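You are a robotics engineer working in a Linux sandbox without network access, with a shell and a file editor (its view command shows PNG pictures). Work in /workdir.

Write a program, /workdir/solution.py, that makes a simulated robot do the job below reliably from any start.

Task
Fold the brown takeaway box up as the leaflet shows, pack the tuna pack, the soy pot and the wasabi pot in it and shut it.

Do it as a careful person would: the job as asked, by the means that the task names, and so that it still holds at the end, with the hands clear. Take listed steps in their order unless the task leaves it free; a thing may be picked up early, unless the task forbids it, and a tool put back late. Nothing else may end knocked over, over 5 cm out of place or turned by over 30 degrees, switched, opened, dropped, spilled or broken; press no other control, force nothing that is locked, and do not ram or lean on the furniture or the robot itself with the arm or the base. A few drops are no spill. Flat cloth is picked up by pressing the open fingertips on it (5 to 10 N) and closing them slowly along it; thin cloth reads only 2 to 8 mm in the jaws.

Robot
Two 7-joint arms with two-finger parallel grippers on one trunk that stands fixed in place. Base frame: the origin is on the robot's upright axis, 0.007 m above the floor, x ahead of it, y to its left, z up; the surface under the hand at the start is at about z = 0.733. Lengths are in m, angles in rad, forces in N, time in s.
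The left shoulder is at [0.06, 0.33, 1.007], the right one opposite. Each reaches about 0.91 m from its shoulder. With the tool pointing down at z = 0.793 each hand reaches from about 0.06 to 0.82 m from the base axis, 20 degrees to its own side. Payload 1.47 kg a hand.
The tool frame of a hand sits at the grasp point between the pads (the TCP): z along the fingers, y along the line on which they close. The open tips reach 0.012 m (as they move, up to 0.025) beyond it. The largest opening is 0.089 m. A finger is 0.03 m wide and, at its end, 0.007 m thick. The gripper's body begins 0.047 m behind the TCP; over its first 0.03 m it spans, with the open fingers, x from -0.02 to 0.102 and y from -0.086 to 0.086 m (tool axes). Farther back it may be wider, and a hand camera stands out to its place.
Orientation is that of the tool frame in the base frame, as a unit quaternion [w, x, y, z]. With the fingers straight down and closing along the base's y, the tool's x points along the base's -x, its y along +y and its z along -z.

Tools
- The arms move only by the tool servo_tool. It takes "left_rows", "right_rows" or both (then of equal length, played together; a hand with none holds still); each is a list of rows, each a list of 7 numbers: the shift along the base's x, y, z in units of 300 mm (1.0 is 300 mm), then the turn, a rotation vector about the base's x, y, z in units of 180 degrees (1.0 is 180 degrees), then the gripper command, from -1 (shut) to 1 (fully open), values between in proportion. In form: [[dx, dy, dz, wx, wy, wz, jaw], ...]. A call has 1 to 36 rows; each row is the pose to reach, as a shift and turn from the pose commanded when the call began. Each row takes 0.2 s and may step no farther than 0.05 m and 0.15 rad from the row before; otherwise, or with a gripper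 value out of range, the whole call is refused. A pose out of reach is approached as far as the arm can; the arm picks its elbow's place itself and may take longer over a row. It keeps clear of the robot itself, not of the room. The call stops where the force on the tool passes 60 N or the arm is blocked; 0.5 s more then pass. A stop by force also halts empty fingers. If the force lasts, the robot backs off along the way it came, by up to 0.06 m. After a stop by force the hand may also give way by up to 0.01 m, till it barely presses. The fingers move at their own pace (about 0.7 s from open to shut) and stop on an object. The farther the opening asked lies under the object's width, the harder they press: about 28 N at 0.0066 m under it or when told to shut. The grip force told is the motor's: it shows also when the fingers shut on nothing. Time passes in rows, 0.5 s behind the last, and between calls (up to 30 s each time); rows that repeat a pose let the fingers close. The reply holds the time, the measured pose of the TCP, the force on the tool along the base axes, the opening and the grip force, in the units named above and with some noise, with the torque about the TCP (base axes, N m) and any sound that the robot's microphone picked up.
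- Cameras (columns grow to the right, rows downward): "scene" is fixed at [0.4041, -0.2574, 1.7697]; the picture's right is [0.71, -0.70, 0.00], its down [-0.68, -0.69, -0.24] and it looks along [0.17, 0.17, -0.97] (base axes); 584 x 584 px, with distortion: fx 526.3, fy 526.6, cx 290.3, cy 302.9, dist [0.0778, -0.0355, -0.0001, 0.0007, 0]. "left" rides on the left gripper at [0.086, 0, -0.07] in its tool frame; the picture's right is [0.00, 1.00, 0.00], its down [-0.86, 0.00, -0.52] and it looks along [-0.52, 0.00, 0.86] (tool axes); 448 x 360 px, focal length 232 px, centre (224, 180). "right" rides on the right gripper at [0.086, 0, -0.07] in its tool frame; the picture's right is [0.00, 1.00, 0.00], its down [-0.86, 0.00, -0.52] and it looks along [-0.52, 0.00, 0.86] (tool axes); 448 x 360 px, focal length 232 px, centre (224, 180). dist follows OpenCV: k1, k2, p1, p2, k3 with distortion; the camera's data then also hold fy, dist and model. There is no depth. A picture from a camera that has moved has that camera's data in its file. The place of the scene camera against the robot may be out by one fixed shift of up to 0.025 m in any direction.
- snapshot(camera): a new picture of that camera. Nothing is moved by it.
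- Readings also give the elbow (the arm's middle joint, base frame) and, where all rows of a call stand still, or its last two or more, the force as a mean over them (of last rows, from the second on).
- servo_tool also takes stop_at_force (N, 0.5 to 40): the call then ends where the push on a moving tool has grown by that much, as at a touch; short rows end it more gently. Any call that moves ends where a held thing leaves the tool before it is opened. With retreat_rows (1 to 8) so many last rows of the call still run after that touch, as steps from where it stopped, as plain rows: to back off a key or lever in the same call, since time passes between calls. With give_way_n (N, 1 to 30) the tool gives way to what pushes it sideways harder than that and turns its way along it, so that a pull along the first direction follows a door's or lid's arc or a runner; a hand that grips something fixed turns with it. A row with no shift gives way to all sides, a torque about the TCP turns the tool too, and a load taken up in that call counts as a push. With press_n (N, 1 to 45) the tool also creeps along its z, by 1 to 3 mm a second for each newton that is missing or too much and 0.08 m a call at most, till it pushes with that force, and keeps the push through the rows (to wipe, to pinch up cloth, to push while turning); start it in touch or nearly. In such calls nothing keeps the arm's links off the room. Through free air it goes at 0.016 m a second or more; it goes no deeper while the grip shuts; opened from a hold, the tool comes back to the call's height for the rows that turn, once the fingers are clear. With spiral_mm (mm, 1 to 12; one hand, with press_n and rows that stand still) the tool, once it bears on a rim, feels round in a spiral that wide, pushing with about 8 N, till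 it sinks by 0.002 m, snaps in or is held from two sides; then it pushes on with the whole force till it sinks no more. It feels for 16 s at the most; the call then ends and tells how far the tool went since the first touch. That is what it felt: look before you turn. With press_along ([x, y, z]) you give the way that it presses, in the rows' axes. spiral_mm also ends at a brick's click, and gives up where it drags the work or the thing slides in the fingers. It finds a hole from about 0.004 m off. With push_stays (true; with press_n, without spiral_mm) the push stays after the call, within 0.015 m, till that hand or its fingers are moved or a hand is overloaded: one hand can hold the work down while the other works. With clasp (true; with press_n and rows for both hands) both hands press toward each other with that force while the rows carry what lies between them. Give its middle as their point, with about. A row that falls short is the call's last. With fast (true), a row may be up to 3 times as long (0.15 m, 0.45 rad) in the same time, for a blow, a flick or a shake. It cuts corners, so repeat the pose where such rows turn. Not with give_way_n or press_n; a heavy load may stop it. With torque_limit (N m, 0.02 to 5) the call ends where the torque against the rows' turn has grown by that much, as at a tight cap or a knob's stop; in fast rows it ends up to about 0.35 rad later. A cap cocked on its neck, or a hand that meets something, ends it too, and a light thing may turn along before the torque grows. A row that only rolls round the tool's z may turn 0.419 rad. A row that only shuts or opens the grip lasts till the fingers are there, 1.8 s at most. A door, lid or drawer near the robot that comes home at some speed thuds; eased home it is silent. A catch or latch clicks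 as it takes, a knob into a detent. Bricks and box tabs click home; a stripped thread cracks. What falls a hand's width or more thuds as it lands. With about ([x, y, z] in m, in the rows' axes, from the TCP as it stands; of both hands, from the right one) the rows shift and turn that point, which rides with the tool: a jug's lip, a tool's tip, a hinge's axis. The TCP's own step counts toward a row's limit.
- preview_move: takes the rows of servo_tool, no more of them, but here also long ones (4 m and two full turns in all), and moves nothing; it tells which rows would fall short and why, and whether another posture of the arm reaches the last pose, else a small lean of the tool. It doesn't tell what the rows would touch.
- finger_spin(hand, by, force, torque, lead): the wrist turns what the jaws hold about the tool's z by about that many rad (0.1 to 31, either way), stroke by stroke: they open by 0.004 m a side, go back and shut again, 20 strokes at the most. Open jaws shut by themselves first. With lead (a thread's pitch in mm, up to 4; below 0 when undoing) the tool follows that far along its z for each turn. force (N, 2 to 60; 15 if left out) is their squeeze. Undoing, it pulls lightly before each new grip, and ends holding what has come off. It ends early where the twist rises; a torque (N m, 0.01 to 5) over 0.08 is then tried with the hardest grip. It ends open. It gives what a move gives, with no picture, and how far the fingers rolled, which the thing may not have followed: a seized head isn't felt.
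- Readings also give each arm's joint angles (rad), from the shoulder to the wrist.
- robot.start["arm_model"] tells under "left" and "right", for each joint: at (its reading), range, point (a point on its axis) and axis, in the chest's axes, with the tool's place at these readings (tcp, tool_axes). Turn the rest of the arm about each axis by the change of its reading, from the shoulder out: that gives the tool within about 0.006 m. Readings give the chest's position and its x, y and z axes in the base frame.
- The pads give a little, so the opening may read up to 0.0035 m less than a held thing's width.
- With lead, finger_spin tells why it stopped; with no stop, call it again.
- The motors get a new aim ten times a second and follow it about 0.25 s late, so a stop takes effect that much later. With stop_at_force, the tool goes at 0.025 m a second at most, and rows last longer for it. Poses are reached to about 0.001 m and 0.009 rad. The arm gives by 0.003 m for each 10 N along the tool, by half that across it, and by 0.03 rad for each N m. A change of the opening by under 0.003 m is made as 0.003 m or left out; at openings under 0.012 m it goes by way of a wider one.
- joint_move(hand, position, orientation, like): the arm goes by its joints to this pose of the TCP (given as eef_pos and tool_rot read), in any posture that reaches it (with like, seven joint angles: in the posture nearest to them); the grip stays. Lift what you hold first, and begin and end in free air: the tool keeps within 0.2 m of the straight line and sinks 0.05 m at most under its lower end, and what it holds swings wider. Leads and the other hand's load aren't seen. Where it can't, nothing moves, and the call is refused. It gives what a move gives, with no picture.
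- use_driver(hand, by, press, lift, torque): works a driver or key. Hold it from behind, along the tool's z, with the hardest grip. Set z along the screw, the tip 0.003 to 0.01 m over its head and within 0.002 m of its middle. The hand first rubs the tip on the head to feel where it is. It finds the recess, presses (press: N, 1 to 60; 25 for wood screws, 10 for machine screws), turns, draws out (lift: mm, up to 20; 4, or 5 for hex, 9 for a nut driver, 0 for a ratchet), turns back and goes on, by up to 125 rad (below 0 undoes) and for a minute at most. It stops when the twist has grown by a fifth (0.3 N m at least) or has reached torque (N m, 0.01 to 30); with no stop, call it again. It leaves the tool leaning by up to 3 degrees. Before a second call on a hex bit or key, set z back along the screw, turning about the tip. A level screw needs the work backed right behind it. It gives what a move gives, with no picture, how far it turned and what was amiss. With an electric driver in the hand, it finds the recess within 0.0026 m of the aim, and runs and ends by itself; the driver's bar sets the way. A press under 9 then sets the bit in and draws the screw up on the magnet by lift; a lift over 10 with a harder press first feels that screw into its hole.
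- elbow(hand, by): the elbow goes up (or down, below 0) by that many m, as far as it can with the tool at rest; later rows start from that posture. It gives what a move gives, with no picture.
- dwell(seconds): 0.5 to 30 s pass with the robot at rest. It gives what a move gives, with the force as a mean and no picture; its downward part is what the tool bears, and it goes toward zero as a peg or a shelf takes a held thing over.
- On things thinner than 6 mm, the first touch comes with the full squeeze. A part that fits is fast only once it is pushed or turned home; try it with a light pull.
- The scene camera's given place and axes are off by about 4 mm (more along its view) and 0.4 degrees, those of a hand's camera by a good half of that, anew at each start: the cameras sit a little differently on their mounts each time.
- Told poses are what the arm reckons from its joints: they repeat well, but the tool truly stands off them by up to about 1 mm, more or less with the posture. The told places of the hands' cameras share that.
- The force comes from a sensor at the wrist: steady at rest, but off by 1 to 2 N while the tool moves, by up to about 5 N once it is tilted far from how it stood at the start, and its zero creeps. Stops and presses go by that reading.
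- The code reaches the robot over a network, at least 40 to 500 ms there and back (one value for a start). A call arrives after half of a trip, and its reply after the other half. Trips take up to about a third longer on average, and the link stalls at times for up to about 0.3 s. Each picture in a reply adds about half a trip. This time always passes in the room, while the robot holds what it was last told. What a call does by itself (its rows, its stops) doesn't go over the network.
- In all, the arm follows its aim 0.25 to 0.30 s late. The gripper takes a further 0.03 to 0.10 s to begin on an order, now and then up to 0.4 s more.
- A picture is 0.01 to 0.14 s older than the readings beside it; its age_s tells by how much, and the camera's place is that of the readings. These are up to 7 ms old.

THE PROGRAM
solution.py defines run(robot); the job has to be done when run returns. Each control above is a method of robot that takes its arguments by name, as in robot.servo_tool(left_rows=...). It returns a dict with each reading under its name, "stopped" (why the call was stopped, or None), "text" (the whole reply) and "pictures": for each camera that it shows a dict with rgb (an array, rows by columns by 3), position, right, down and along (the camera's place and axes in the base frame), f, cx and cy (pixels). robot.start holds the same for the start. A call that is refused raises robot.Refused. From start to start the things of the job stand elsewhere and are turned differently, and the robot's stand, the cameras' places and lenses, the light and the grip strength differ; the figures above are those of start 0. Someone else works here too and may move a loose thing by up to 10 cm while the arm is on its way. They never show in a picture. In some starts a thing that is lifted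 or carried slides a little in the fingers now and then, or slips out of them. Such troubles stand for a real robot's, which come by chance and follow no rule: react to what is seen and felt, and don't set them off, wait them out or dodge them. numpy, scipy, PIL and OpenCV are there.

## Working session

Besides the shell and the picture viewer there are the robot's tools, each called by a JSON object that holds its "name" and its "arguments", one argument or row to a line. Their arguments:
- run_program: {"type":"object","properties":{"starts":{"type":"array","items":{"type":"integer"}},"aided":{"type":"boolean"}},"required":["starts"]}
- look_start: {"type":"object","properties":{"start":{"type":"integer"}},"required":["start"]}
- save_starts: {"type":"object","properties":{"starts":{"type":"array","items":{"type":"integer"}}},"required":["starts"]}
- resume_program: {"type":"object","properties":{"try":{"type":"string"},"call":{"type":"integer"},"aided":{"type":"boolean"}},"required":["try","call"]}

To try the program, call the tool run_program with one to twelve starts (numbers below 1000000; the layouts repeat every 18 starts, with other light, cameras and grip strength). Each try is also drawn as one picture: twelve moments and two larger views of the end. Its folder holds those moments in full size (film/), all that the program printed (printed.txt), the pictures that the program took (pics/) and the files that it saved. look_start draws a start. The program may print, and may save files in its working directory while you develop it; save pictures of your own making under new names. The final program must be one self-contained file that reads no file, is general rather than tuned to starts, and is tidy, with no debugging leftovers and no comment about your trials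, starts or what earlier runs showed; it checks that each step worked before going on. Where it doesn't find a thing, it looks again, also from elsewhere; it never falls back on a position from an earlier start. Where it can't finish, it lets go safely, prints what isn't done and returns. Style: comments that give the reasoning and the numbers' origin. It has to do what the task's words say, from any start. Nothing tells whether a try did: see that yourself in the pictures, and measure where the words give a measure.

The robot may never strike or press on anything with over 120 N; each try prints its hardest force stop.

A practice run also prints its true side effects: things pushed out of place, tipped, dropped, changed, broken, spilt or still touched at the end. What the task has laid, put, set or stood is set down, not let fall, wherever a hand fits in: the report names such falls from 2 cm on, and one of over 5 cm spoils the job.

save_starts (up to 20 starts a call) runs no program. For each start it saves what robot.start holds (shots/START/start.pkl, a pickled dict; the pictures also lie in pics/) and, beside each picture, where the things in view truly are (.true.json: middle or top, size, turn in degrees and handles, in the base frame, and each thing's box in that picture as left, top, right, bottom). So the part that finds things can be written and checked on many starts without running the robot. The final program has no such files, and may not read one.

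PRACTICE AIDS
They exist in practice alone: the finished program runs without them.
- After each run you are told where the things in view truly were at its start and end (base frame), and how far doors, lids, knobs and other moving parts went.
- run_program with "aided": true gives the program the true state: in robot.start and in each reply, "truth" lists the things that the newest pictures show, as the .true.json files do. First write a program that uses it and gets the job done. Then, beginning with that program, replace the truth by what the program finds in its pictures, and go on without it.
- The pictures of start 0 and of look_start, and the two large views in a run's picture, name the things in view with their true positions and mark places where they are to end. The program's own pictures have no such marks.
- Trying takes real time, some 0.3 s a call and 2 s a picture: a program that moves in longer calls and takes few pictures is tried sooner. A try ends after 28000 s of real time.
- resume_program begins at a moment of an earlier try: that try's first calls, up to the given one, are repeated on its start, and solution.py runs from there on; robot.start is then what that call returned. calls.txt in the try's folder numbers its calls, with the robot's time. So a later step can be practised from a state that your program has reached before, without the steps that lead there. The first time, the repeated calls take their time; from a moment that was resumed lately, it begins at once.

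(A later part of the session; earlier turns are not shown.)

View /workdir/v/leaf.png

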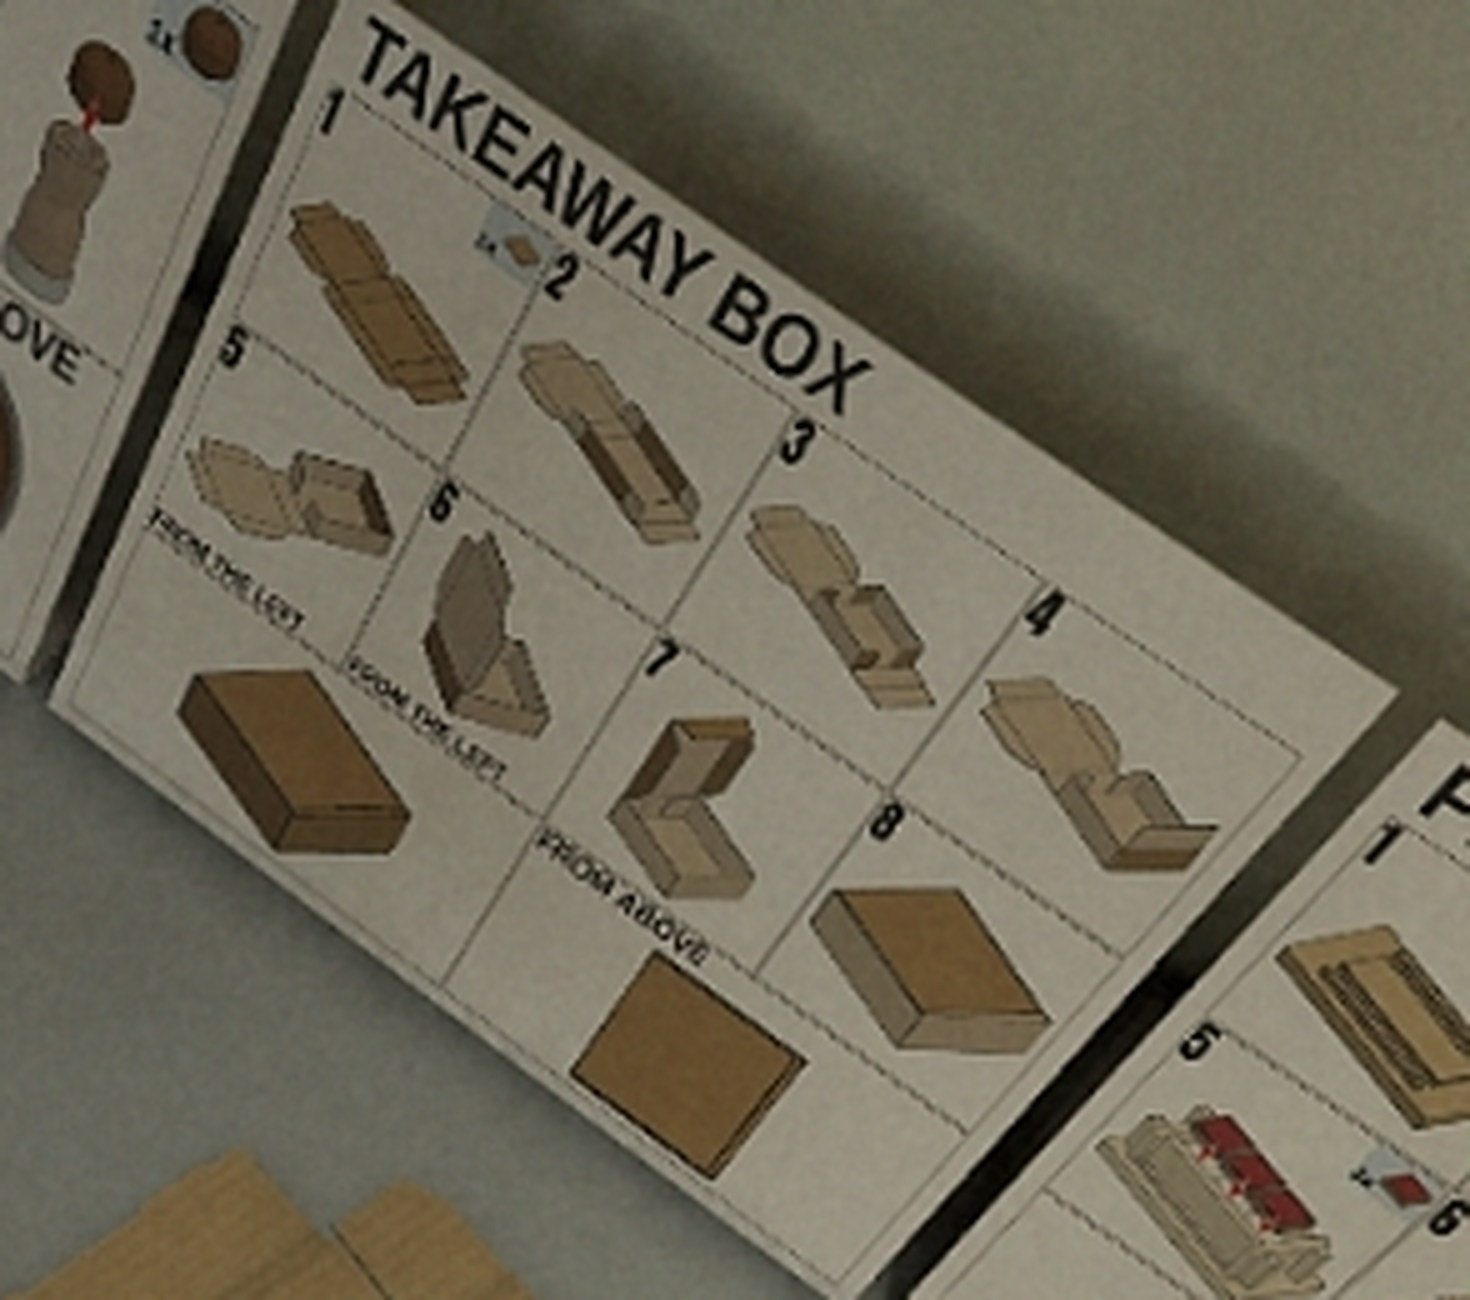

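View /workdir/v/scenes0.png

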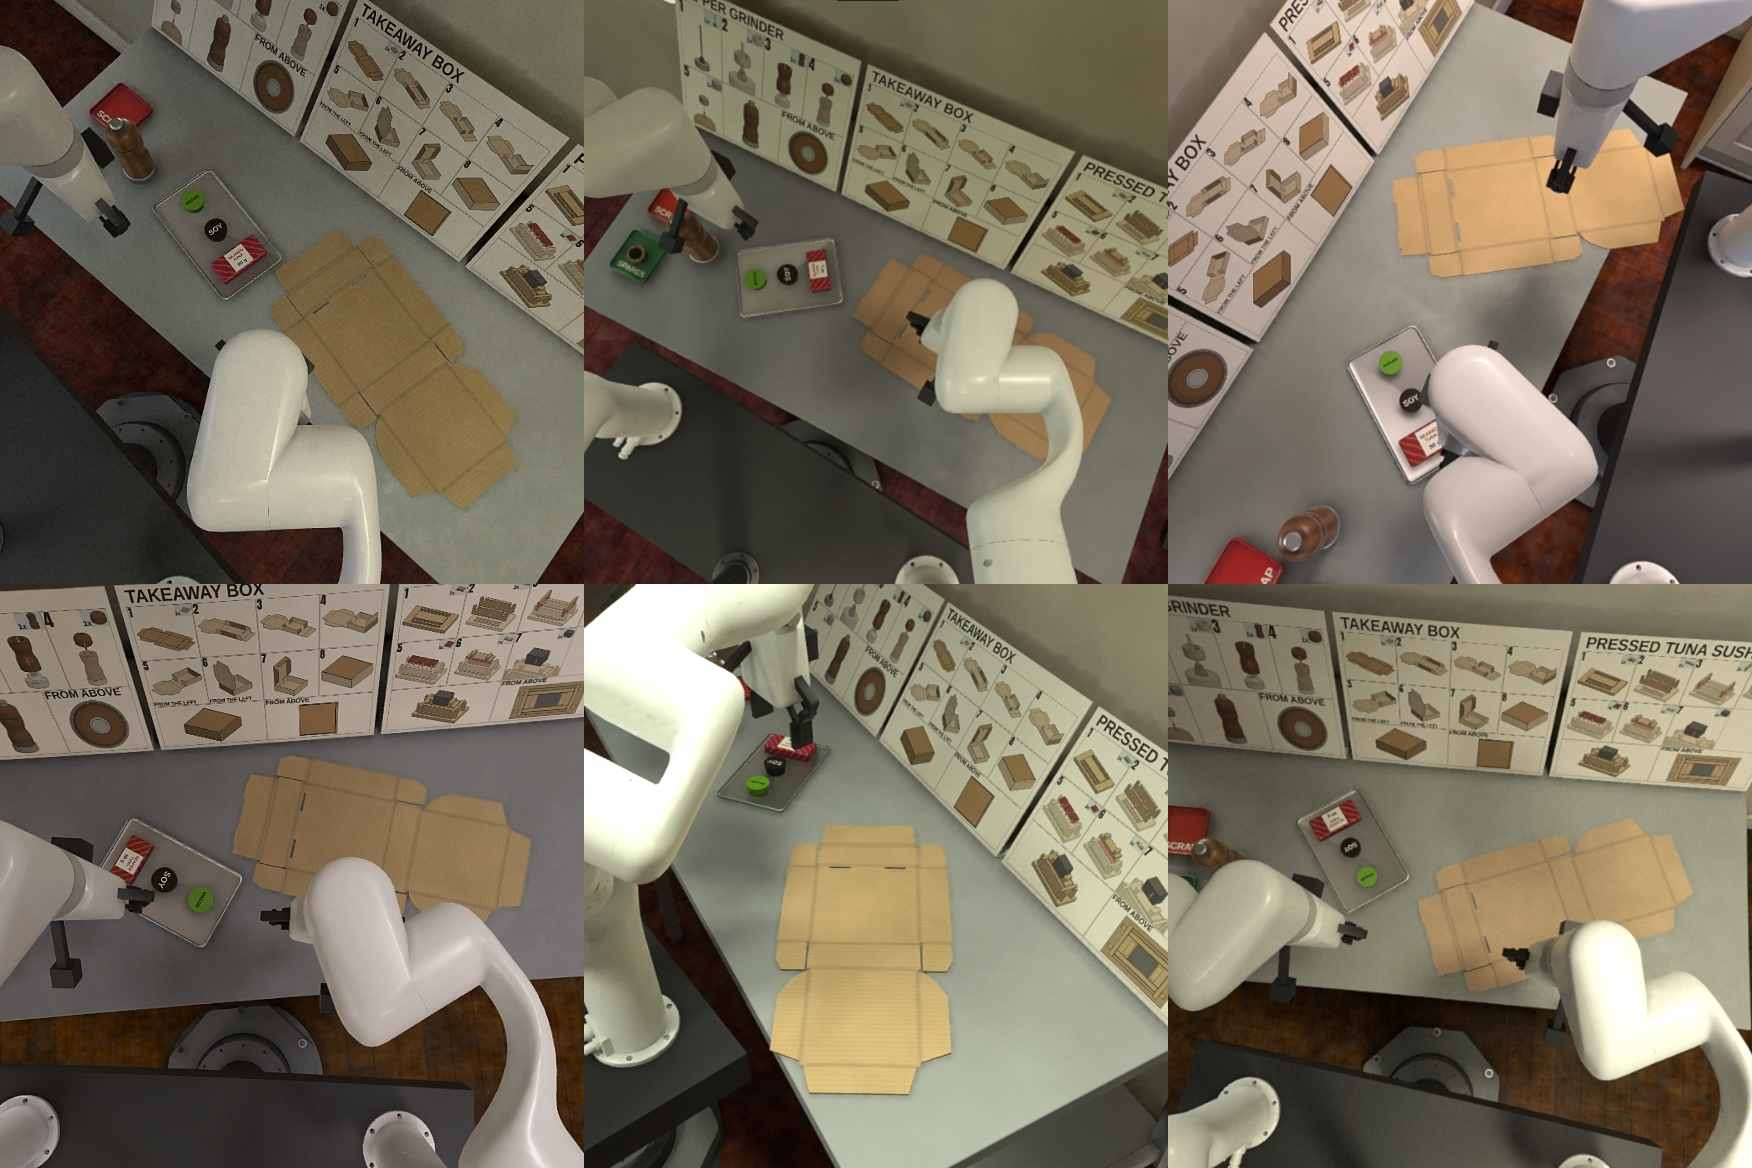

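View /workdir/v/scenes1.png

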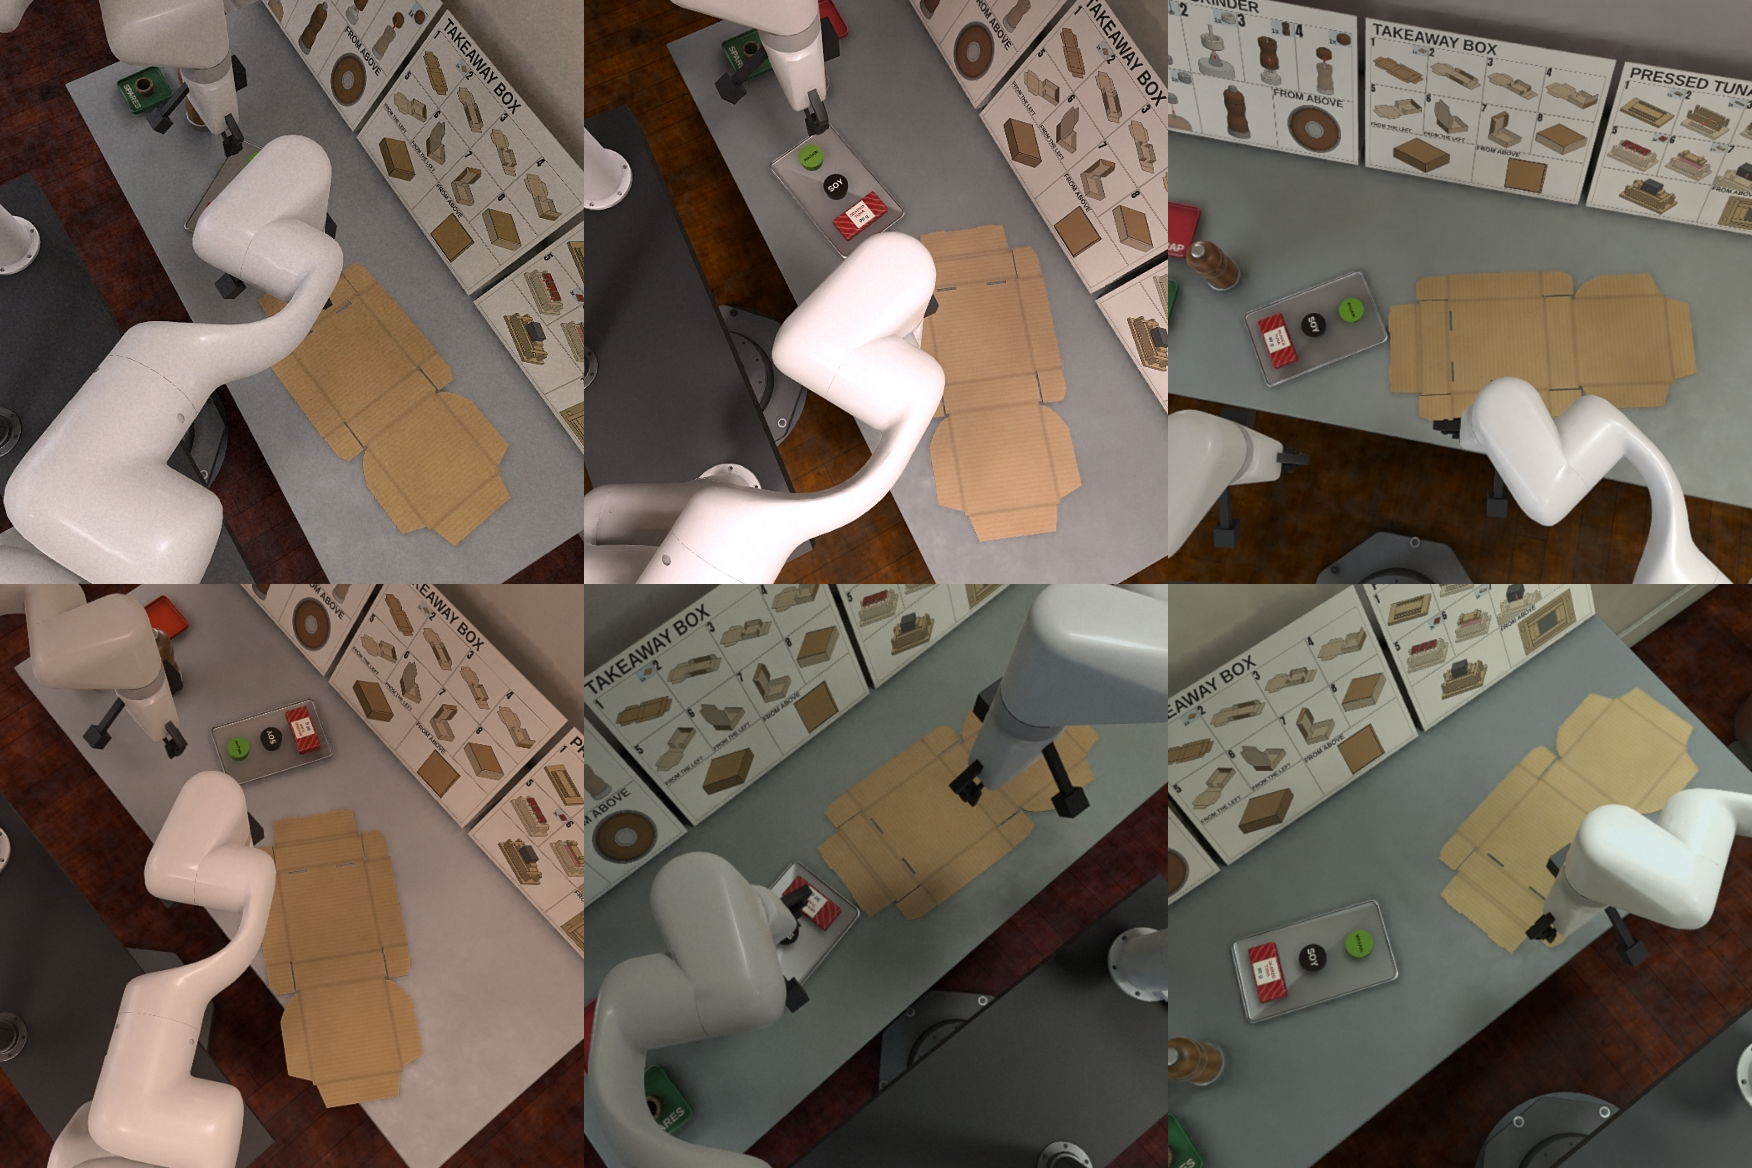

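View /workdir/v/scenes2.png

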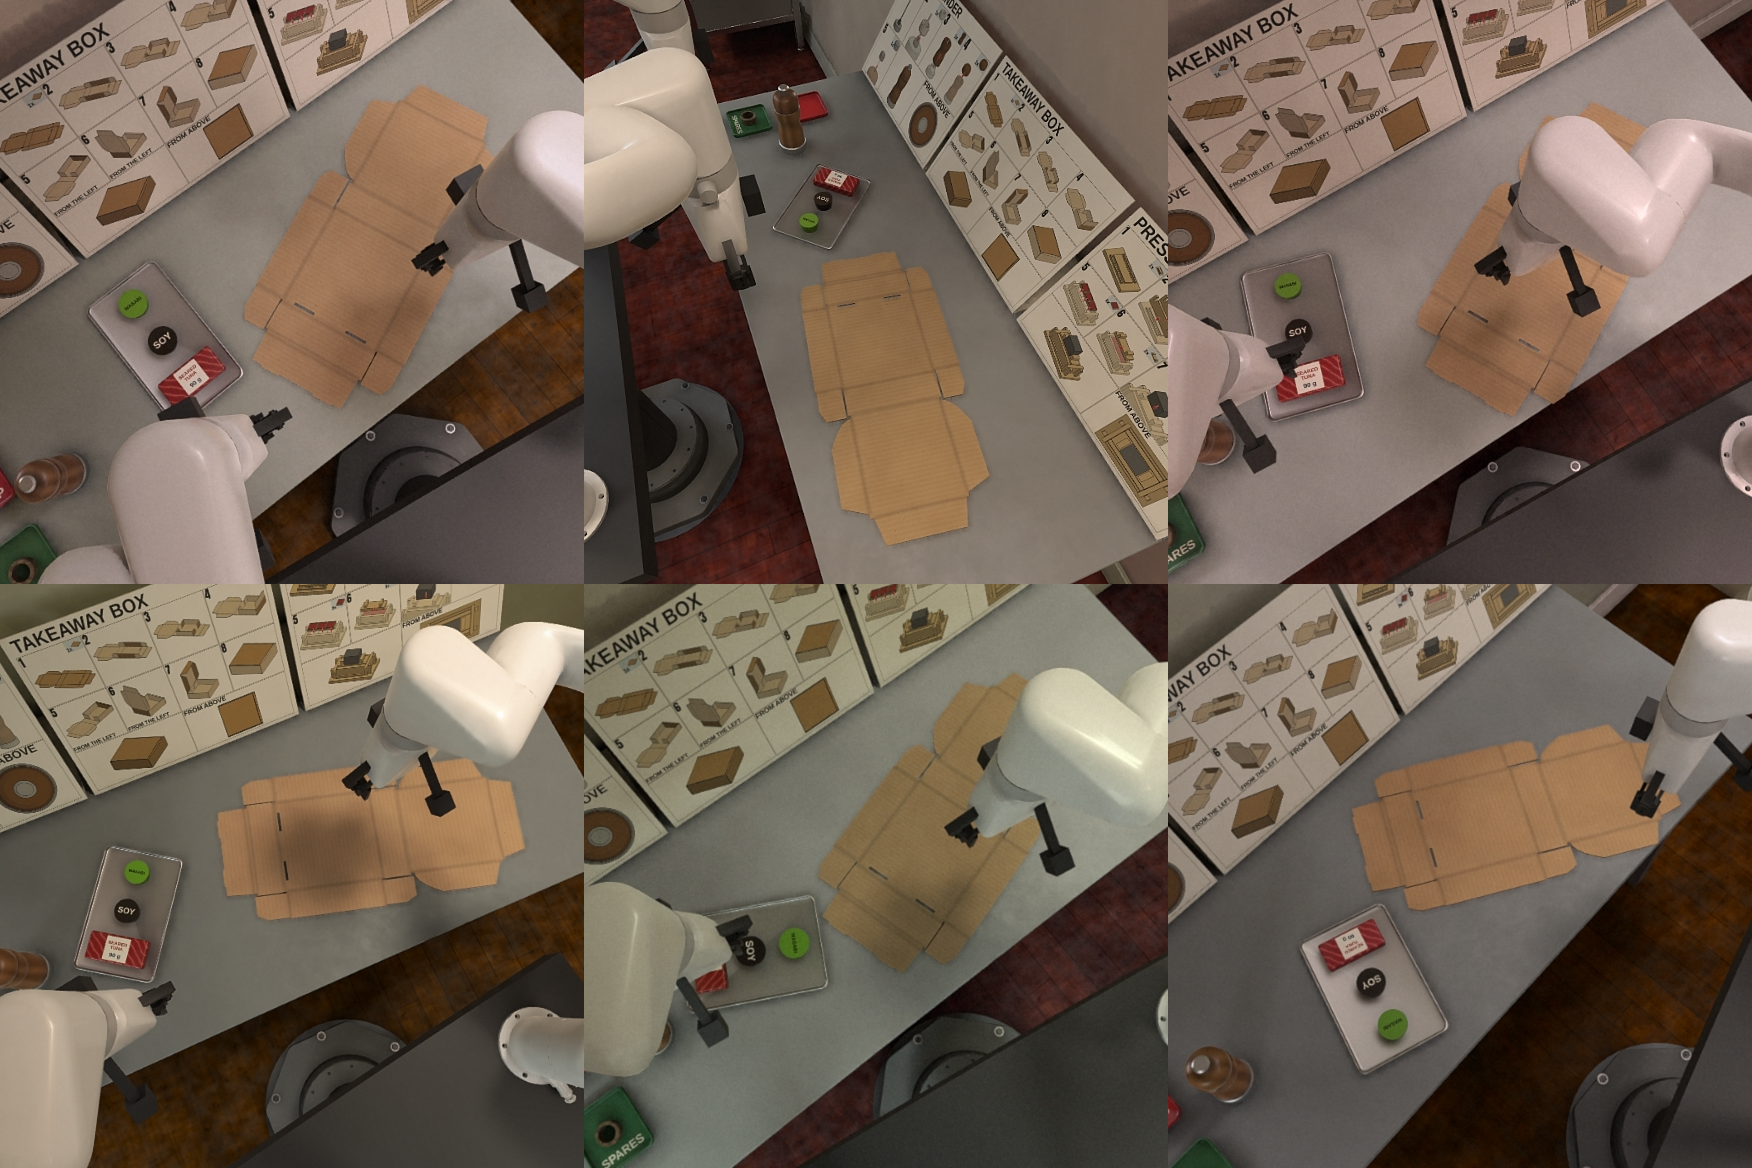

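```bash
cd /workdir; cat > tab.py <<'E'
import json,pickle,numpy as np
names=set()
for i in range(18):
    T={}
    for c in ['scene','left','right']:
        for t in json.load(open(f'shots/{i}/pics/000_{c}.true.json'))['things']:
            T[t['name']]=t
    names|=set(T)
    d=pickle.load(open(f'shots/{i}/start.pkl','rb'))
    b=T['brown takeaway box']
    print(i,'box',b['centre'],b['size'],b['yaw'],b['foot_top_z'],'in',T['brown takeaway box inside']['size'],'L',d['left_eef_pos'],'R',d['right_eef_pos'])
    for n in ['order tray','tuna pack','soy pot','wasabi pot','grinder foot']:
        if n in T: print('    ',n,T[n]['centre'],T[n]['size'],T[n]['yaw'],T[n]['foot_top_z'])
    p=d['pictures']['scene']; print('    cam',p['position'],p['along'],p['f'],d['pictures']['left']['f'],d['pictures']['right']['f'],d['chest position'])
print(names)
E
python3 tab.py
```

```text
0 box [0.651, -0.216, 0.735] [0.173, 0.183, 0.003] 171.0 [0.733, 0.736] in [0.146, 0.146] L [0.4294, 0.1726, 1.0373] R [0.4131, -0.2089, 1.0718]
     order tray [0.578, 0.136, 0.737] [0.151, 0.257, 0.008] -7.0 [0.733, 0.742]
     tuna pack [0.569, 0.059, 0.747] [0.106, 0.051, 0.02] -7.0 [0.737, 0.757]
     soy pot [0.578, 0.136, 0.747] [0.046, 0.046, 0.02] -7.0 [0.737, 0.757]
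     wasabi pot [0.587, 0.215, 0.747] [0.046, 0.046, 0.02] -7.0 [0.737, 0.757]
     grinder foot [0.561, 0.351, 0.815] [0.068, 0.068, 0.164] -85.0 [0.733, 0.897]
    cam [ 0.4041 -0.2574  1.7697] [ 0.1671  0.1694 -0.9713] 526.3 231.6 231.6 [-0.0, -0.0001, 1.0071]
1 box [0.523, -0.13, 0.746] [0.173, 0.183, 0.003] 177.0 [0.744, 0.747] in [0.146, 0.146] L [0.4392, 0.3044, 1.029] R [0.4412, -0.1394, 0.9927]
     order tray [0.457, 0.244, 0.748] [0.161, 0.23, 0.008] 39.0 [0.744, 0.752]
     tuna pack [0.501, 0.191, 0.758] [0.095, 0.046, 0.02] 39.0 [0.748, 0.768]
     soy pot [0.457, 0.244, 0.759] [0.048, 0.048, 0.021] 39.0 [0.748, 0.769]
     wasabi pot [0.412, 0.3, 0.759] [0.048, 0.048, 0.021] 39.0 [0.748, 0.769]
     grinder foot [0.415, 0.442, 0.828] [0.069, 0.069, 0.168] -87.0 [0.744, 0.912]
    cam [ 0.2703 -0.0983  1.8024] [ 0.2162  0.1258 -0.9682] 478.0 231.6 231.6 [-0.0, 0.0001, 1.007]
2 box [0.525, -0.243, 0.745] [0.173, 0.183, 0.003] 120.0 [0.743, 0.746] in [0.146, 0.146] L [0.4291, 0.175, 1.0111] R [0.4236, -0.1868, 1.0819]
     order tray [0.532, 0.174, 0.747] [0.146, 0.247, 0.008] -129.0 [0.743, 0.751]
     tuna pack [0.475, 0.22, 0.757] [0.108, 0.052, 0.02] -129.0 [0.747, 0.767]
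     soy pot [0.532, 0.174, 0.758] [0.042, 0.042, 0.021] -129.0 [0.747, 0.768]
     wasabi pot [0.593, 0.126, 0.758] [0.042, 0.042, 0.021] -129.0 [0.747, 0.768]
     grinder foot [0.593, 0.416, 0.825] [0.068, 0.068, 0.164] -97.0 [0.743, 0.908]
    cam [0.4327 0.2188 1.74  ] [ 0.0975 -0.2489 -0.9636] 537.1 231.6 231.6 [-0.0001, -0.0, 1.007]
3 box [0.624, -0.213, 0.733] [0.173, 0.183, 0.003] 170.0 [0.731, 0.734] in [0.146, 0.146] L [0.4456, 0.1249, 1.059] R [0.4293, -0.1732, 1.0468]
     order tray [0.516, 0.118, 0.735] [0.159, 0.253, 0.008] 154.0 [0.731, 0.739]
     tuna pack [0.55, 0.186, 0.745] [0.096, 0.046, 0.019] 154.0 [0.735, 0.754]
     soy pot [0.516, 0.118, 0.747] [0.048, 0.048, 0.023] 154.0 [0.735, 0.758]
     wasabi pot [0.482, 0.047, 0.747] [0.048, 0.048, 0.023] 154.0 [0.735, 0.758]
     grinder foot [0.486, 0.323, 0.809] [0.064, 0.064, 0.156] -83.0 [0.731, 0.887]
    cam [ 0.3884 -0.1236  1.7669] [ 0.1357  0.0055 -0.9907] 534.7 231.6 231.6 [-0.0001, 0.0, 1.007]
4 box [0.471, -0.328, 0.741] [0.173, 0.183, 0.003] 141.0 [0.739, 0.742] in [0.146, 0.146] L [0.3872, 0.0578, 1.0718] R [0.384, -0.2581, 1.0821]
     order tray [0.555, 0.078, 0.743] [0.144, 0.232, 0.008] 121.0 [0.739, 0.747]
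     tuna pack [0.615, 0.114, 0.754] [0.099, 0.047, 0.021] 121.0 [0.743, 0.764]
     soy pot [0.555, 0.078, 0.753] [0.044, 0.044, 0.02] 121.0 [0.743, 0.763]
     wasabi pot [0.493, 0.041, 0.753] [0.044, 0.044, 0.02] 121.0 [0.743, 0.763]
    cam [-0.09   -1.068   1.6706] [ 0.4432  0.5759 -0.687 ] 796.0 231.6 231.6 [0.0001, -0.0, 1.0071]
5 box [0.553, -0.114, 0.751] [0.173, 0.183, 0.003] -152.0 [0.75, 0.753] in [0.146, 0.146] L [0.4166, 0.2015, 1.0439] R [0.4341, -0.1586, 1.0189]
     order tray [0.609, 0.262, 0.753] [0.156, 0.238, 0.008] 132.0 [0.75, 0.757]
     tuna pack [0.662, 0.31, 0.763] [0.103, 0.049, 0.019] 132.0 [0.753, 0.773]
     soy pot [0.609, 0.262, 0.763] [0.043, 0.043, 0.02] 132.0 [0.753, 0.773]
     wasabi pot [0.554, 0.212, 0.763] [0.043, 0.043, 0.02] 132.0 [0.753, 0.773]
    cam [ 0.3827 -0.0134  1.8126] [ 0.1904  0.041  -0.9808] 503.7 231.6 231.6 [0.0001, -0.0, 1.0068]
6 box [0.517, -0.226, 0.734] [0.173, 0.183, 0.003] -176.0 [0.732, 0.735] in [0.146, 0.146] L [0.4979, 0.1926, 0.9695] R [0.4464, -0.1223, 1.0387]
     order tray [0.517, 0.183, 0.736] [0.149, 0.246, 0.008] -59.0 [0.732, 0.74]
     tuna pack [0.454, 0.145, 0.747] [0.098, 0.047, 0.021] -59.0 [0.736, 0.758]
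     soy pot [0.517, 0.183, 0.747] [0.045, 0.045, 0.022] -59.0 [0.736, 0.758]
     wasabi pot [0.583, 0.222, 0.747] [0.045, 0.045, 0.022] -59.0 [0.736, 0.758]
     grinder foot [0.543, 0.395, 0.815] [0.068, 0.068, 0.166] -93.0 [0.732, 0.898]
    cam [ 0.2974 -0.3549  1.7782] [ 0.1691  0.2674 -0.9486] 550.5 231.6 231.6 [0.0002, 0.0, 1.007]
7 box [0.594, -0.25, 0.737] [0.173, 0.183, 0.003] 162.0 [0.736, 0.739] in [0.146, 0.146] L [0.4443, 0.13, 1.0485] R [0.3992, -0.2342, 1.0706]
     order tray [0.47, 0.118, 0.74] [0.155, 0.253, 0.008] 14.0 [0.736, 0.744]
     tuna pack [0.487, 0.045, 0.749] [0.102, 0.049, 0.019] 14.0 [0.74, 0.759]
     soy pot [0.47, 0.118, 0.75] [0.048, 0.048, 0.021] 14.0 [0.74, 0.761]
     wasabi pot [0.451, 0.195, 0.75] [0.048, 0.048, 0.021] 14.0 [0.74, 0.761]
     grinder foot [0.522, 0.342, 0.812] [0.063, 0.063, 0.153] -88.0 [0.736, 0.889]
    cam [ 0.3271 -0.3555  1.8045] [ 0.1031  0.212  -0.9718] 574.8 231.6 231.6 [-0.0002, 0.0001, 1.007]
8 box [0.608, -0.201, 0.751] [0.173, 0.183, 0.003] -175.0 [0.749, 0.752] in [0.146, 0.146] L [0.3683, 0.1331, 1.0824] R [0.4201, -0.194, 1.0778]
     order tray [0.622, 0.138, 0.753] [0.15, 0.236, 0.008] -154.0 [0.749, 0.757]
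     tuna pack [0.591, 0.202, 0.763] [0.096, 0.046, 0.02] -154.0 [0.753, 0.773]
     soy pot [0.622, 0.138, 0.764] [0.045, 0.045, 0.022] -154.0 [0.753, 0.775]
     wasabi pot [0.654, 0.071, 0.764] [0.045, 0.045, 0.022] -154.0 [0.753, 0.775]
    cam [ 0.3357 -0.1612  2.1547] [ 0.2459  0.0146 -0.9692] 764.5 231.6 231.6 [0.0002, 0.0, 1.007]
9 box [0.513, -0.206, 0.75] [0.173, 0.183, 0.003] 149.0 [0.748, 0.751] in [0.146, 0.146] L [0.4371, 0.1519, 1.059] R [0.3738, -0.1161, 1.0864]
     order tray [0.654, 0.14, 0.752] [0.14, 0.227, 0.008] 69.0 [0.748, 0.757]
     tuna pack [0.718, 0.115, 0.763] [0.096, 0.046, 0.02] 69.0 [0.752, 0.773]
     soy pot [0.654, 0.14, 0.764] [0.045, 0.045, 0.022] 69.0 [0.752, 0.775]
     wasabi pot [0.589, 0.166, 0.764] [0.045, 0.045, 0.022] 69.0 [0.752, 0.775]
     grinder foot [0.571, 0.386, 0.832] [0.069, 0.069, 0.168] -91.0 [0.748, 0.916]
    cam [ 0.2516 -0.3906  2.105 ] [ 0.1684  0.2011 -0.965 ] 710.4 231.6 231.6 [-0.0001, 0.0, 1.0072]
10 box [0.492, -0.196, 0.746] [0.173, 0.183, 0.003] -180.0 [0.744, 0.747] in [0.146, 0.146] L [0.4357, 0.1571, 1.0155] R [0.4154, -0.2044, 1.0793]
     order tray [0.476, 0.136, 0.748] [0.159, 0.226, 0.008] 14.0 [0.744, 0.752]
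     tuna pack [0.492, 0.07, 0.759] [0.101, 0.048, 0.021] 14.0 [0.748, 0.769]
     soy pot [0.476, 0.136, 0.759] [0.045, 0.045, 0.021] 14.0 [0.748, 0.77]
     wasabi pot [0.459, 0.204, 0.759] [0.045, 0.045, 0.021] 14.0 [0.748, 0.77]
     grinder foot [0.461, 0.352, 0.824] [0.066, 0.066, 0.159] -87.0 [0.744, 0.903]
    cam [0.2805 0.0976 1.7421] [ 0.1796 -0.135  -0.9744] 560.0 231.6 231.6 [-0.0, 0.0002, 1.007]
11 box [0.596, -0.29, 0.735] [0.173, 0.183, 0.003] -167.0 [0.733, 0.736] in [0.146, 0.146] L [0.4489, 0.6692, 0.9912] R [0.4328, -0.1644, 1.0198]
     tuna pack [0.689, 0.234, 0.748] [0.095, 0.046, 0.02] 161.0 [0.738, 0.758]
     soy pot [0.663, 0.161, 0.747] [0.047, 0.047, 0.02] 161.0 [0.738, 0.757]
     wasabi pot [0.636, 0.084, 0.747] [0.047, 0.047, 0.02] 161.0 [0.738, 0.757]
    cam [0.3238 0.1185 1.9876] [ 0.2378 -0.1749 -0.9555] 736.1 231.6 231.6 [-0.0, -0.0001, 1.007]
12 box [0.513, -0.016, 0.747] [0.173, 0.183, 0.003] -148.0 [0.745, 0.748] in [0.146, 0.146] L [0.3761, 0.2695, 1.0786] R [0.4509, -0.1039, 1.0022]
     tuna pack [0.498, 0.293, 0.759] [0.101, 0.049, 0.02] -80.0 [0.75, 0.769]
     soy pot [0.572, 0.306, 0.759] [0.047, 0.047, 0.019] -80.0 [0.75, 0.769]
     wasabi pot [0.648, 0.32, 0.759] [0.047, 0.047, 0.019] -80.0 [0.75, 0.769]
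    cam [0.3699 0.1812 1.7542] [ 0.1567 -0.0877 -0.9837] 613.3 231.6 231.6 [0.0001, 0.0002, 1.0071]
13 box [0.631, -0.21, 0.74] [0.173, 0.183, 0.003] 172.0 [0.739, 0.742] in [0.146, 0.146] L [0.4313, 0.1693, 1.0418] R [0.4294, -0.1726, 1.0497]
     order tray [0.634, 0.157, 0.743] [0.147, 0.227, 0.007] 136.0 [0.739, 0.746]
     tuna pack [0.681, 0.206, 0.753] [0.101, 0.049, 0.02] 136.0 [0.743, 0.763]
     soy pot [0.634, 0.157, 0.753] [0.042, 0.042, 0.021] 136.0 [0.743, 0.763]
     wasabi pot [0.585, 0.105, 0.753] [0.042, 0.042, 0.021] 136.0 [0.743, 0.763]
     grinder foot [0.621, 0.372, 0.819] [0.066, 0.066, 0.16] -89.0 [0.739, 0.899]
    cam [ 0.4501 -0.6429  1.6291] [ 0.1824  0.4973 -0.8482] 505.5 231.6 231.6 [-0.0001, -0.0, 1.0069]
14 box [0.461, -0.146, 0.745] [0.173, 0.183, 0.003] -148.0 [0.743, 0.746] in [0.146, 0.146] L [0.4632, 0.2657, 0.9972] R [0.4476, -0.1169, 0.9918]
     order tray [0.564, 0.219, 0.747] [0.154, 0.254, 0.008] -102.0 [0.743, 0.751]
     tuna pack [0.49, 0.235, 0.757] [0.105, 0.051, 0.019] -102.0 [0.747, 0.766]
     soy pot [0.564, 0.219, 0.757] [0.042, 0.042, 0.02] -102.0 [0.747, 0.767]
     wasabi pot [0.642, 0.202, 0.757] [0.042, 0.042, 0.02] -102.0 [0.747, 0.767]
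     grinder foot [0.47, 0.403, 0.826] [0.068, 0.068, 0.165] -85.0 [0.743, 0.908]
    cam [0.2717 0.0923 1.7718] [ 0.2176 -0.1142 -0.9693] 632.1 231.6 231.6 [-0.0001, -0.0, 1.007]
15 box [0.555, -0.228, 0.737] [0.173, 0.183, 0.003] 156.0 [0.735, 0.738] in [0.146, 0.146] L [0.4265, 0.1784, 1.0323] R [0.5424, -0.3089, 0.9806]
     tuna pack [0.581, 0.199, 0.749] [0.105, 0.05, 0.019] -133.0 [0.74, 0.758]
     soy pot [0.631, 0.151, 0.75] [0.044, 0.044, 0.021] -133.0 [0.74, 0.761]
     wasabi pot [0.684, 0.102, 0.75] [0.044, 0.044, 0.021] -133.0 [0.74, 0.761]
    cam [ 0.3403 -0.0051  1.7623] [ 0.1691 -0.106  -0.9799] 561.6 231.6 231.6 [0.0001, -0.0, 1.0069]
16 box [0.499, -0.109, 0.738] [0.173, 0.183, 0.003] -154.0 [0.736, 0.739] in [0.146, 0.146] L [0.4608, 0.269, 0.9749] R [0.4382, -0.1483, 0.9955]
     order tray [0.487, 0.231, 0.74] [0.156, 0.225, 0.008] 162.0 [0.736, 0.744]
     tuna pack [0.509, 0.295, 0.75] [0.1, 0.048, 0.02] 162.0 [0.74, 0.76]
     soy pot [0.487, 0.231, 0.75] [0.048, 0.048, 0.02] 162.0 [0.74, 0.76]
     wasabi pot [0.465, 0.164, 0.75] [0.048, 0.048, 0.02] 162.0 [0.74, 0.76]
     grinder foot [0.445, 0.419, 0.808] [0.06, 0.06, 0.144] -82.0 [0.736, 0.88]
    cam [0.2892 0.1138 1.7593] [ 0.201  -0.1137 -0.973 ] 623.4 231.6 231.6 [-0.0002, 0.0, 1.007]
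17 box [0.658, -0.194, 0.742] [0.173, 0.183, 0.003] 135.0 [0.74, 0.743] in [0.146, 0.146] L [0.452, 0.6657, 0.985] R [0.4069, -0.22, 1.0596]
     tuna pack [0.718, 0.102, 0.754] [0.099, 0.048, 0.019] 58.0 [0.744, 0.763]
     soy pot [0.657, 0.14, 0.754] [0.046, 0.046, 0.019] 58.0 [0.744, 0.764]
     wasabi pot [0.594, 0.18, 0.754] [0.046, 0.046, 0.019] 58.0 [0.744, 0.764]
    cam [0.3838 0.3531 1.9192] [ 0.1824 -0.3296 -0.9263] 745.5 231.6 231.6 [-0.0, -0.0001, 1.007]
{'brown takeaway box left lid wing', 'tuna pack', 'brown takeaway box lid', 'brown takeaway box left front ear', 'brown takeaway box inside', 'brown takeaway box lid flap', 'brown takeaway box left back ear', 'grinder barrel', 'brown takeaway box right lid wing', 'brown takeaway box right back ear', 'grinder foot', 'brown takeaway box back wall', 'order tray', 'brown takeaway box left side', 'spares dish', 'wasabi pot', 'grinder nut', 'brown takeaway box wall top', 'brown takeaway box', 'worn burr', 'grinder head', 'brown takeaway box right front ear', 'brown takeaway box front wall', 'soy pot', 'brown takeaway box inner wall', 'brown takeaway box right side'}
```

{"name": "look_start", "arguments": {
  "start": 4
}}

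```text
t: 0.0
left_eef_pos: [0.3872, 0.0578, 1.0718]
left_tool_rot: [0.0, 0.0, 1.0, 0.0]
left_ft_force: [0.0, 0.0, -0.1]
left_ft_torque: [0.0, -0.01, 0.0]
left_opening: 0.0888
left_finger_force: 0.0
left_joint angles: [0.632, -0.182, 0.056, 1.936, 0.01, 1.388, -2.457]
left_elbow: [0.057, 0.3279, 1.3049]
right_eef_pos: [0.384, -0.2581, 1.0821]
right_tool_rot: [-0.001, -0.001, 1.0, 0.0]
right_ft_force: [-0.1, 0.0, -0.1]
right_ft_torque: [0.0, -0.01, 0.0]
right_opening: 0.0888
right_finger_force: 0.1
right_joint angles: [1.197, -0.698, -0.668, 2.154, -0.408, 1.571, -2.491]
right_elbow: [0.033, -0.4879, 1.2582]
chest position: [0.0001, -0.0, 1.0071]
chest axes: [[1.0, 0.0, 0.0], [0.0, 1.0, 0.0], [0.0, 0.0, 1.0]]
pictures: runs/002_start4/pics/000_scene.png, runs/002_start4/pics/000_right.png, runs/002_start4/pics/000_left.png
```

```bash
cd /workdir; cat > tab2.py <<'E'
import json,pickle,numpy as np
from collections import defaultdict
D=defaultdict(list)
for i in range(18):
    T={}
    for c in ['scene','left','right']:
        for t in json.load(open(f'shots/{i}/pics/000_{c}.true.json'))['things']:
            T[t['name']]=t
    b=T['brown takeaway box']; c=np.array(b['centre']); a=np.radians(b['yaw'])
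    R=np.array([[np.cos(a),-np.sin(a),0],[np.sin(a),np.cos(a),0],[0,0,1]])
    for n,t in T.items():
        if 'pivot' in t and 'box' in n:
            D[n].append(np.r_[R.T@(np.array(t['pivot'])-c),R.T@(np.array(t['centre'])-c),R.T@np.array(t['axis']),R.T@(np.array(t.get('handles',[c])[0])-c),t['now'],t['shut_open']])
np.set_printoptions(precision=4,suppress=True,linewidth=200)
for n,v in D.items():
    v=np.array(v);print(n,len(v),'\n   ',v.mean(0),'\n   ',v.std(0))
E
python3 tab2.py
cat > rect.py <<'E'
import numpy as np, cv2
def project(cam,P):
    P=np.asarray(P,float); d=P-np.asarray(cam['position'])
    z=d@np.asarray(cam['along']); x=d@np.asarray(cam['right'])/z; y=d@np.asarray(cam['down'])/z
    if 'dist' in cam:
        k1,k2,p1,p2,k3=cam['dist']; r2=x*x+y*y; g=1+r2*(k1+r2*(k2+r2*k3))
        x,y=x*g+2*p1*x*y+p2*(r2+2*x*x), y*g+p1*(r2+2*y*y)+2*p2*x*y
    return np.stack([cam['cx']+cam['f']*x, cam['cy']+cam.get('fy',cam['f'])*y],-1)
def rectify(cam,o,u,v,ur,vr,res):
    U,V=np.meshgrid(np.arange(ur[0],ur[1],res),np.arange(vr[0],vr[1],res))
    P=np.asarray(o)+U[...,None]*np.asarray(u)+V[...,None]*np.asarray(v)
    px=project(cam,P).astype(np.float32)-0.5
    return cv2.remap(cam['rgb'],px[...,0],px[...,1],cv2.INTER_CUBIC)
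E
python3 -c "
from rect import *
import json,pickle
from PIL import Image
out=[]
for i in [4,13,17]:
    T={t['name']:t for t in json.load(open(f'shots/{i}/pics/000_scene.true.json'))['things']}
    b=T['brown takeaway box']; a=np.radians(b['yaw'])
    cam=pickle.load(open(f'shots/{i}/start.pkl','rb'))['pictures']['scene']
    out.append(rectify(cam,b['centre'],[-np.sin(a),np.cos(a),0],[np.cos(a),np.sin(a),0],(-.25,.45),(-.17,.17),0.0005))
Image.fromarray(np.vstack(out[:2])).save('v/rect.png')
"
```

```text
brown takeaway box right side 18 
    [ 0.0863  0.0001  0.      0.1121  0.0001  0.      0.0002 -1.0008  0.      0.      0.      0.      0.     90.      0.    ] 
    [0.0004 0.0006 0.     0.0004 0.0007 0.     0.0051 0.0031 0.     0.     0.     0.     0.     0.     0.    ]
brown takeaway box right back ear 15 
    [ 0.1126  0.0884  0.      0.1117  0.117   0.0001  1.0011  0.0006  0.      0.1074  0.1386  0.0001  0.1    90.      0.    ] 
    [0.0006 0.0007 0.     0.0007 0.0007 0.0002 0.0029 0.0054 0.     0.0008 0.0008 0.0002 0.     0.     0.    ]
brown takeaway box right front ear 15 
    [ 0.1128 -0.0879  0.      0.112  -0.1173  0.0001 -1.0008 -0.0006  0.      0.1078 -0.14    0.0001  0.     90.      0.    ] 
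    [0.0005 0.0007 0.     0.0006 0.0008 0.0002 0.0032 0.0054 0.     0.0006 0.0007 0.0002 0.     0.     0.    ]
brown takeaway box right lid wing 7 
    [ 0.082   0.2293  0.0001  0.1017  0.2326  0.0001  0.0002 -1.0005  0.      0.1169  0.2443  0.0001  0.     90.      0.    ] 
    [0.0015 0.0008 0.0003 0.0015 0.0008 0.0003 0.0058 0.0033 0.     0.0015 0.0008 0.0003 0.     0.     0.    ]
brown takeaway box back wall 15 
    [-0.0004  0.0916  0.     -0.0003  0.1174  0.0001  1.0011  0.0006  0.      0.      0.      0.      0.0267 90.      0.    ] 
    [0.0006 0.0004 0.     0.0009 0.0004 0.0002 0.0029 0.0054 0.     0.     0.     0.     0.0442 0.     0.    ]
brown takeaway box front wall 14 
    [-0.     -0.0915  0.      0.0001 -0.1173  0.0001 -1.0005  0.0001  0.      0.      0.      0.      0.1    90.      0.    ] 
    [0.0006 0.0004 0.     0.0008 0.0004 0.0003 0.0032 0.0054 0.     0.     0.     0.     0.     0.     0.    ]
brown takeaway box wall top 13 
    [ 0.0001 -0.1426  0.0001  0.0001 -0.146   0.0001 -1.0009  0.0003  0.      0.      0.      0.      0.     90.      0.    ] 
    [0.0007 0.0004 0.0003 0.0006 0.0005 0.0003 0.0031 0.005  0.     0.     0.     0.     0.     0.     0.    ]
brown takeaway box lid 4 
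    [ 0.0009  0.1427  0.      0.001   0.2293  0.      1.0005 -0.004   0.      0.      0.      0.      0.     90.      0.    ] 
    [0.0004 0.0002 0.     0.0003 0.0003 0.     0.0033 0.0035 0.     0.     0.     0.     0.     0.     0.    ]
brown takeaway box inner wall 7 
    [ 0.0005 -0.1494  0.      0.0004 -0.1746  0.     -1.0011 -0.0014  0.      0.0005 -0.1918  0.      0.     90.      0.    ] 
    [0.0003 0.0005 0.     0.0004 0.0003 0.     0.0029 0.0042 0.     0.0005 0.0005 0.     0.     0.     0.    ]
brown takeaway box left side 5 
    [-0.0865  0.0002  0.     -0.1124  0.0002  0.      0.0008  1.0002  0.      0.      0.      0.      0.     90.      0.    ] 
    [0.0005 0.0004 0.     0.0003 0.0009 0.     0.0066 0.0025 0.     0.     0.     0.     0.     0.     0.    ]
brown takeaway box left front ear 3 
    [-0.1126 -0.088   0.     -0.112  -0.1172  0.     -0.9996  0.0016  0.     -0.1015 -0.1398  0.      0.     90.      0.    ] 
    [0.0001 0.0003 0.     0.0003 0.0003 0.     0.0035 0.0017 0.     0.0004 0.0003 0.     0.     0.     0.    ]
brown takeaway box left back ear 3 
    [-0.1124  0.0887  0.     -0.1115  0.1172  0.      0.9995 -0.0046  0.     -0.1012  0.1392  0.      0.1    90.      0.    ] 
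    [0.0004 0.0002 0.     0.0004 0.0005 0.     0.0033 0.0039 0.     0.0003 0.0005 0.     0.     0.     0.    ]
brown takeaway box left lid wing 2 
    [-0.0809  0.23    0.     -0.1008  0.2329  0.      0.0022  1.0011  0.     -0.1158  0.2449  0.      0.     90.      0.    ] 
    [0.0004 0.0002 0.     0.0003 0.0003 0.     0.0022 0.003  0.     0.0001 0.0002 0.     0.     0.     0.    ]
brown takeaway box lid flap 1 
    [ 0.0014  0.3154  0.      0.0014  0.3366  0.      1.0041  0.      0.      0.0014  0.3507  0.      0.     90.      0.    ] 
    [0. 0. 0. 0. 0. 0. 0. 0. 0. 0. 0. 0. 0. 0. 0.]
```

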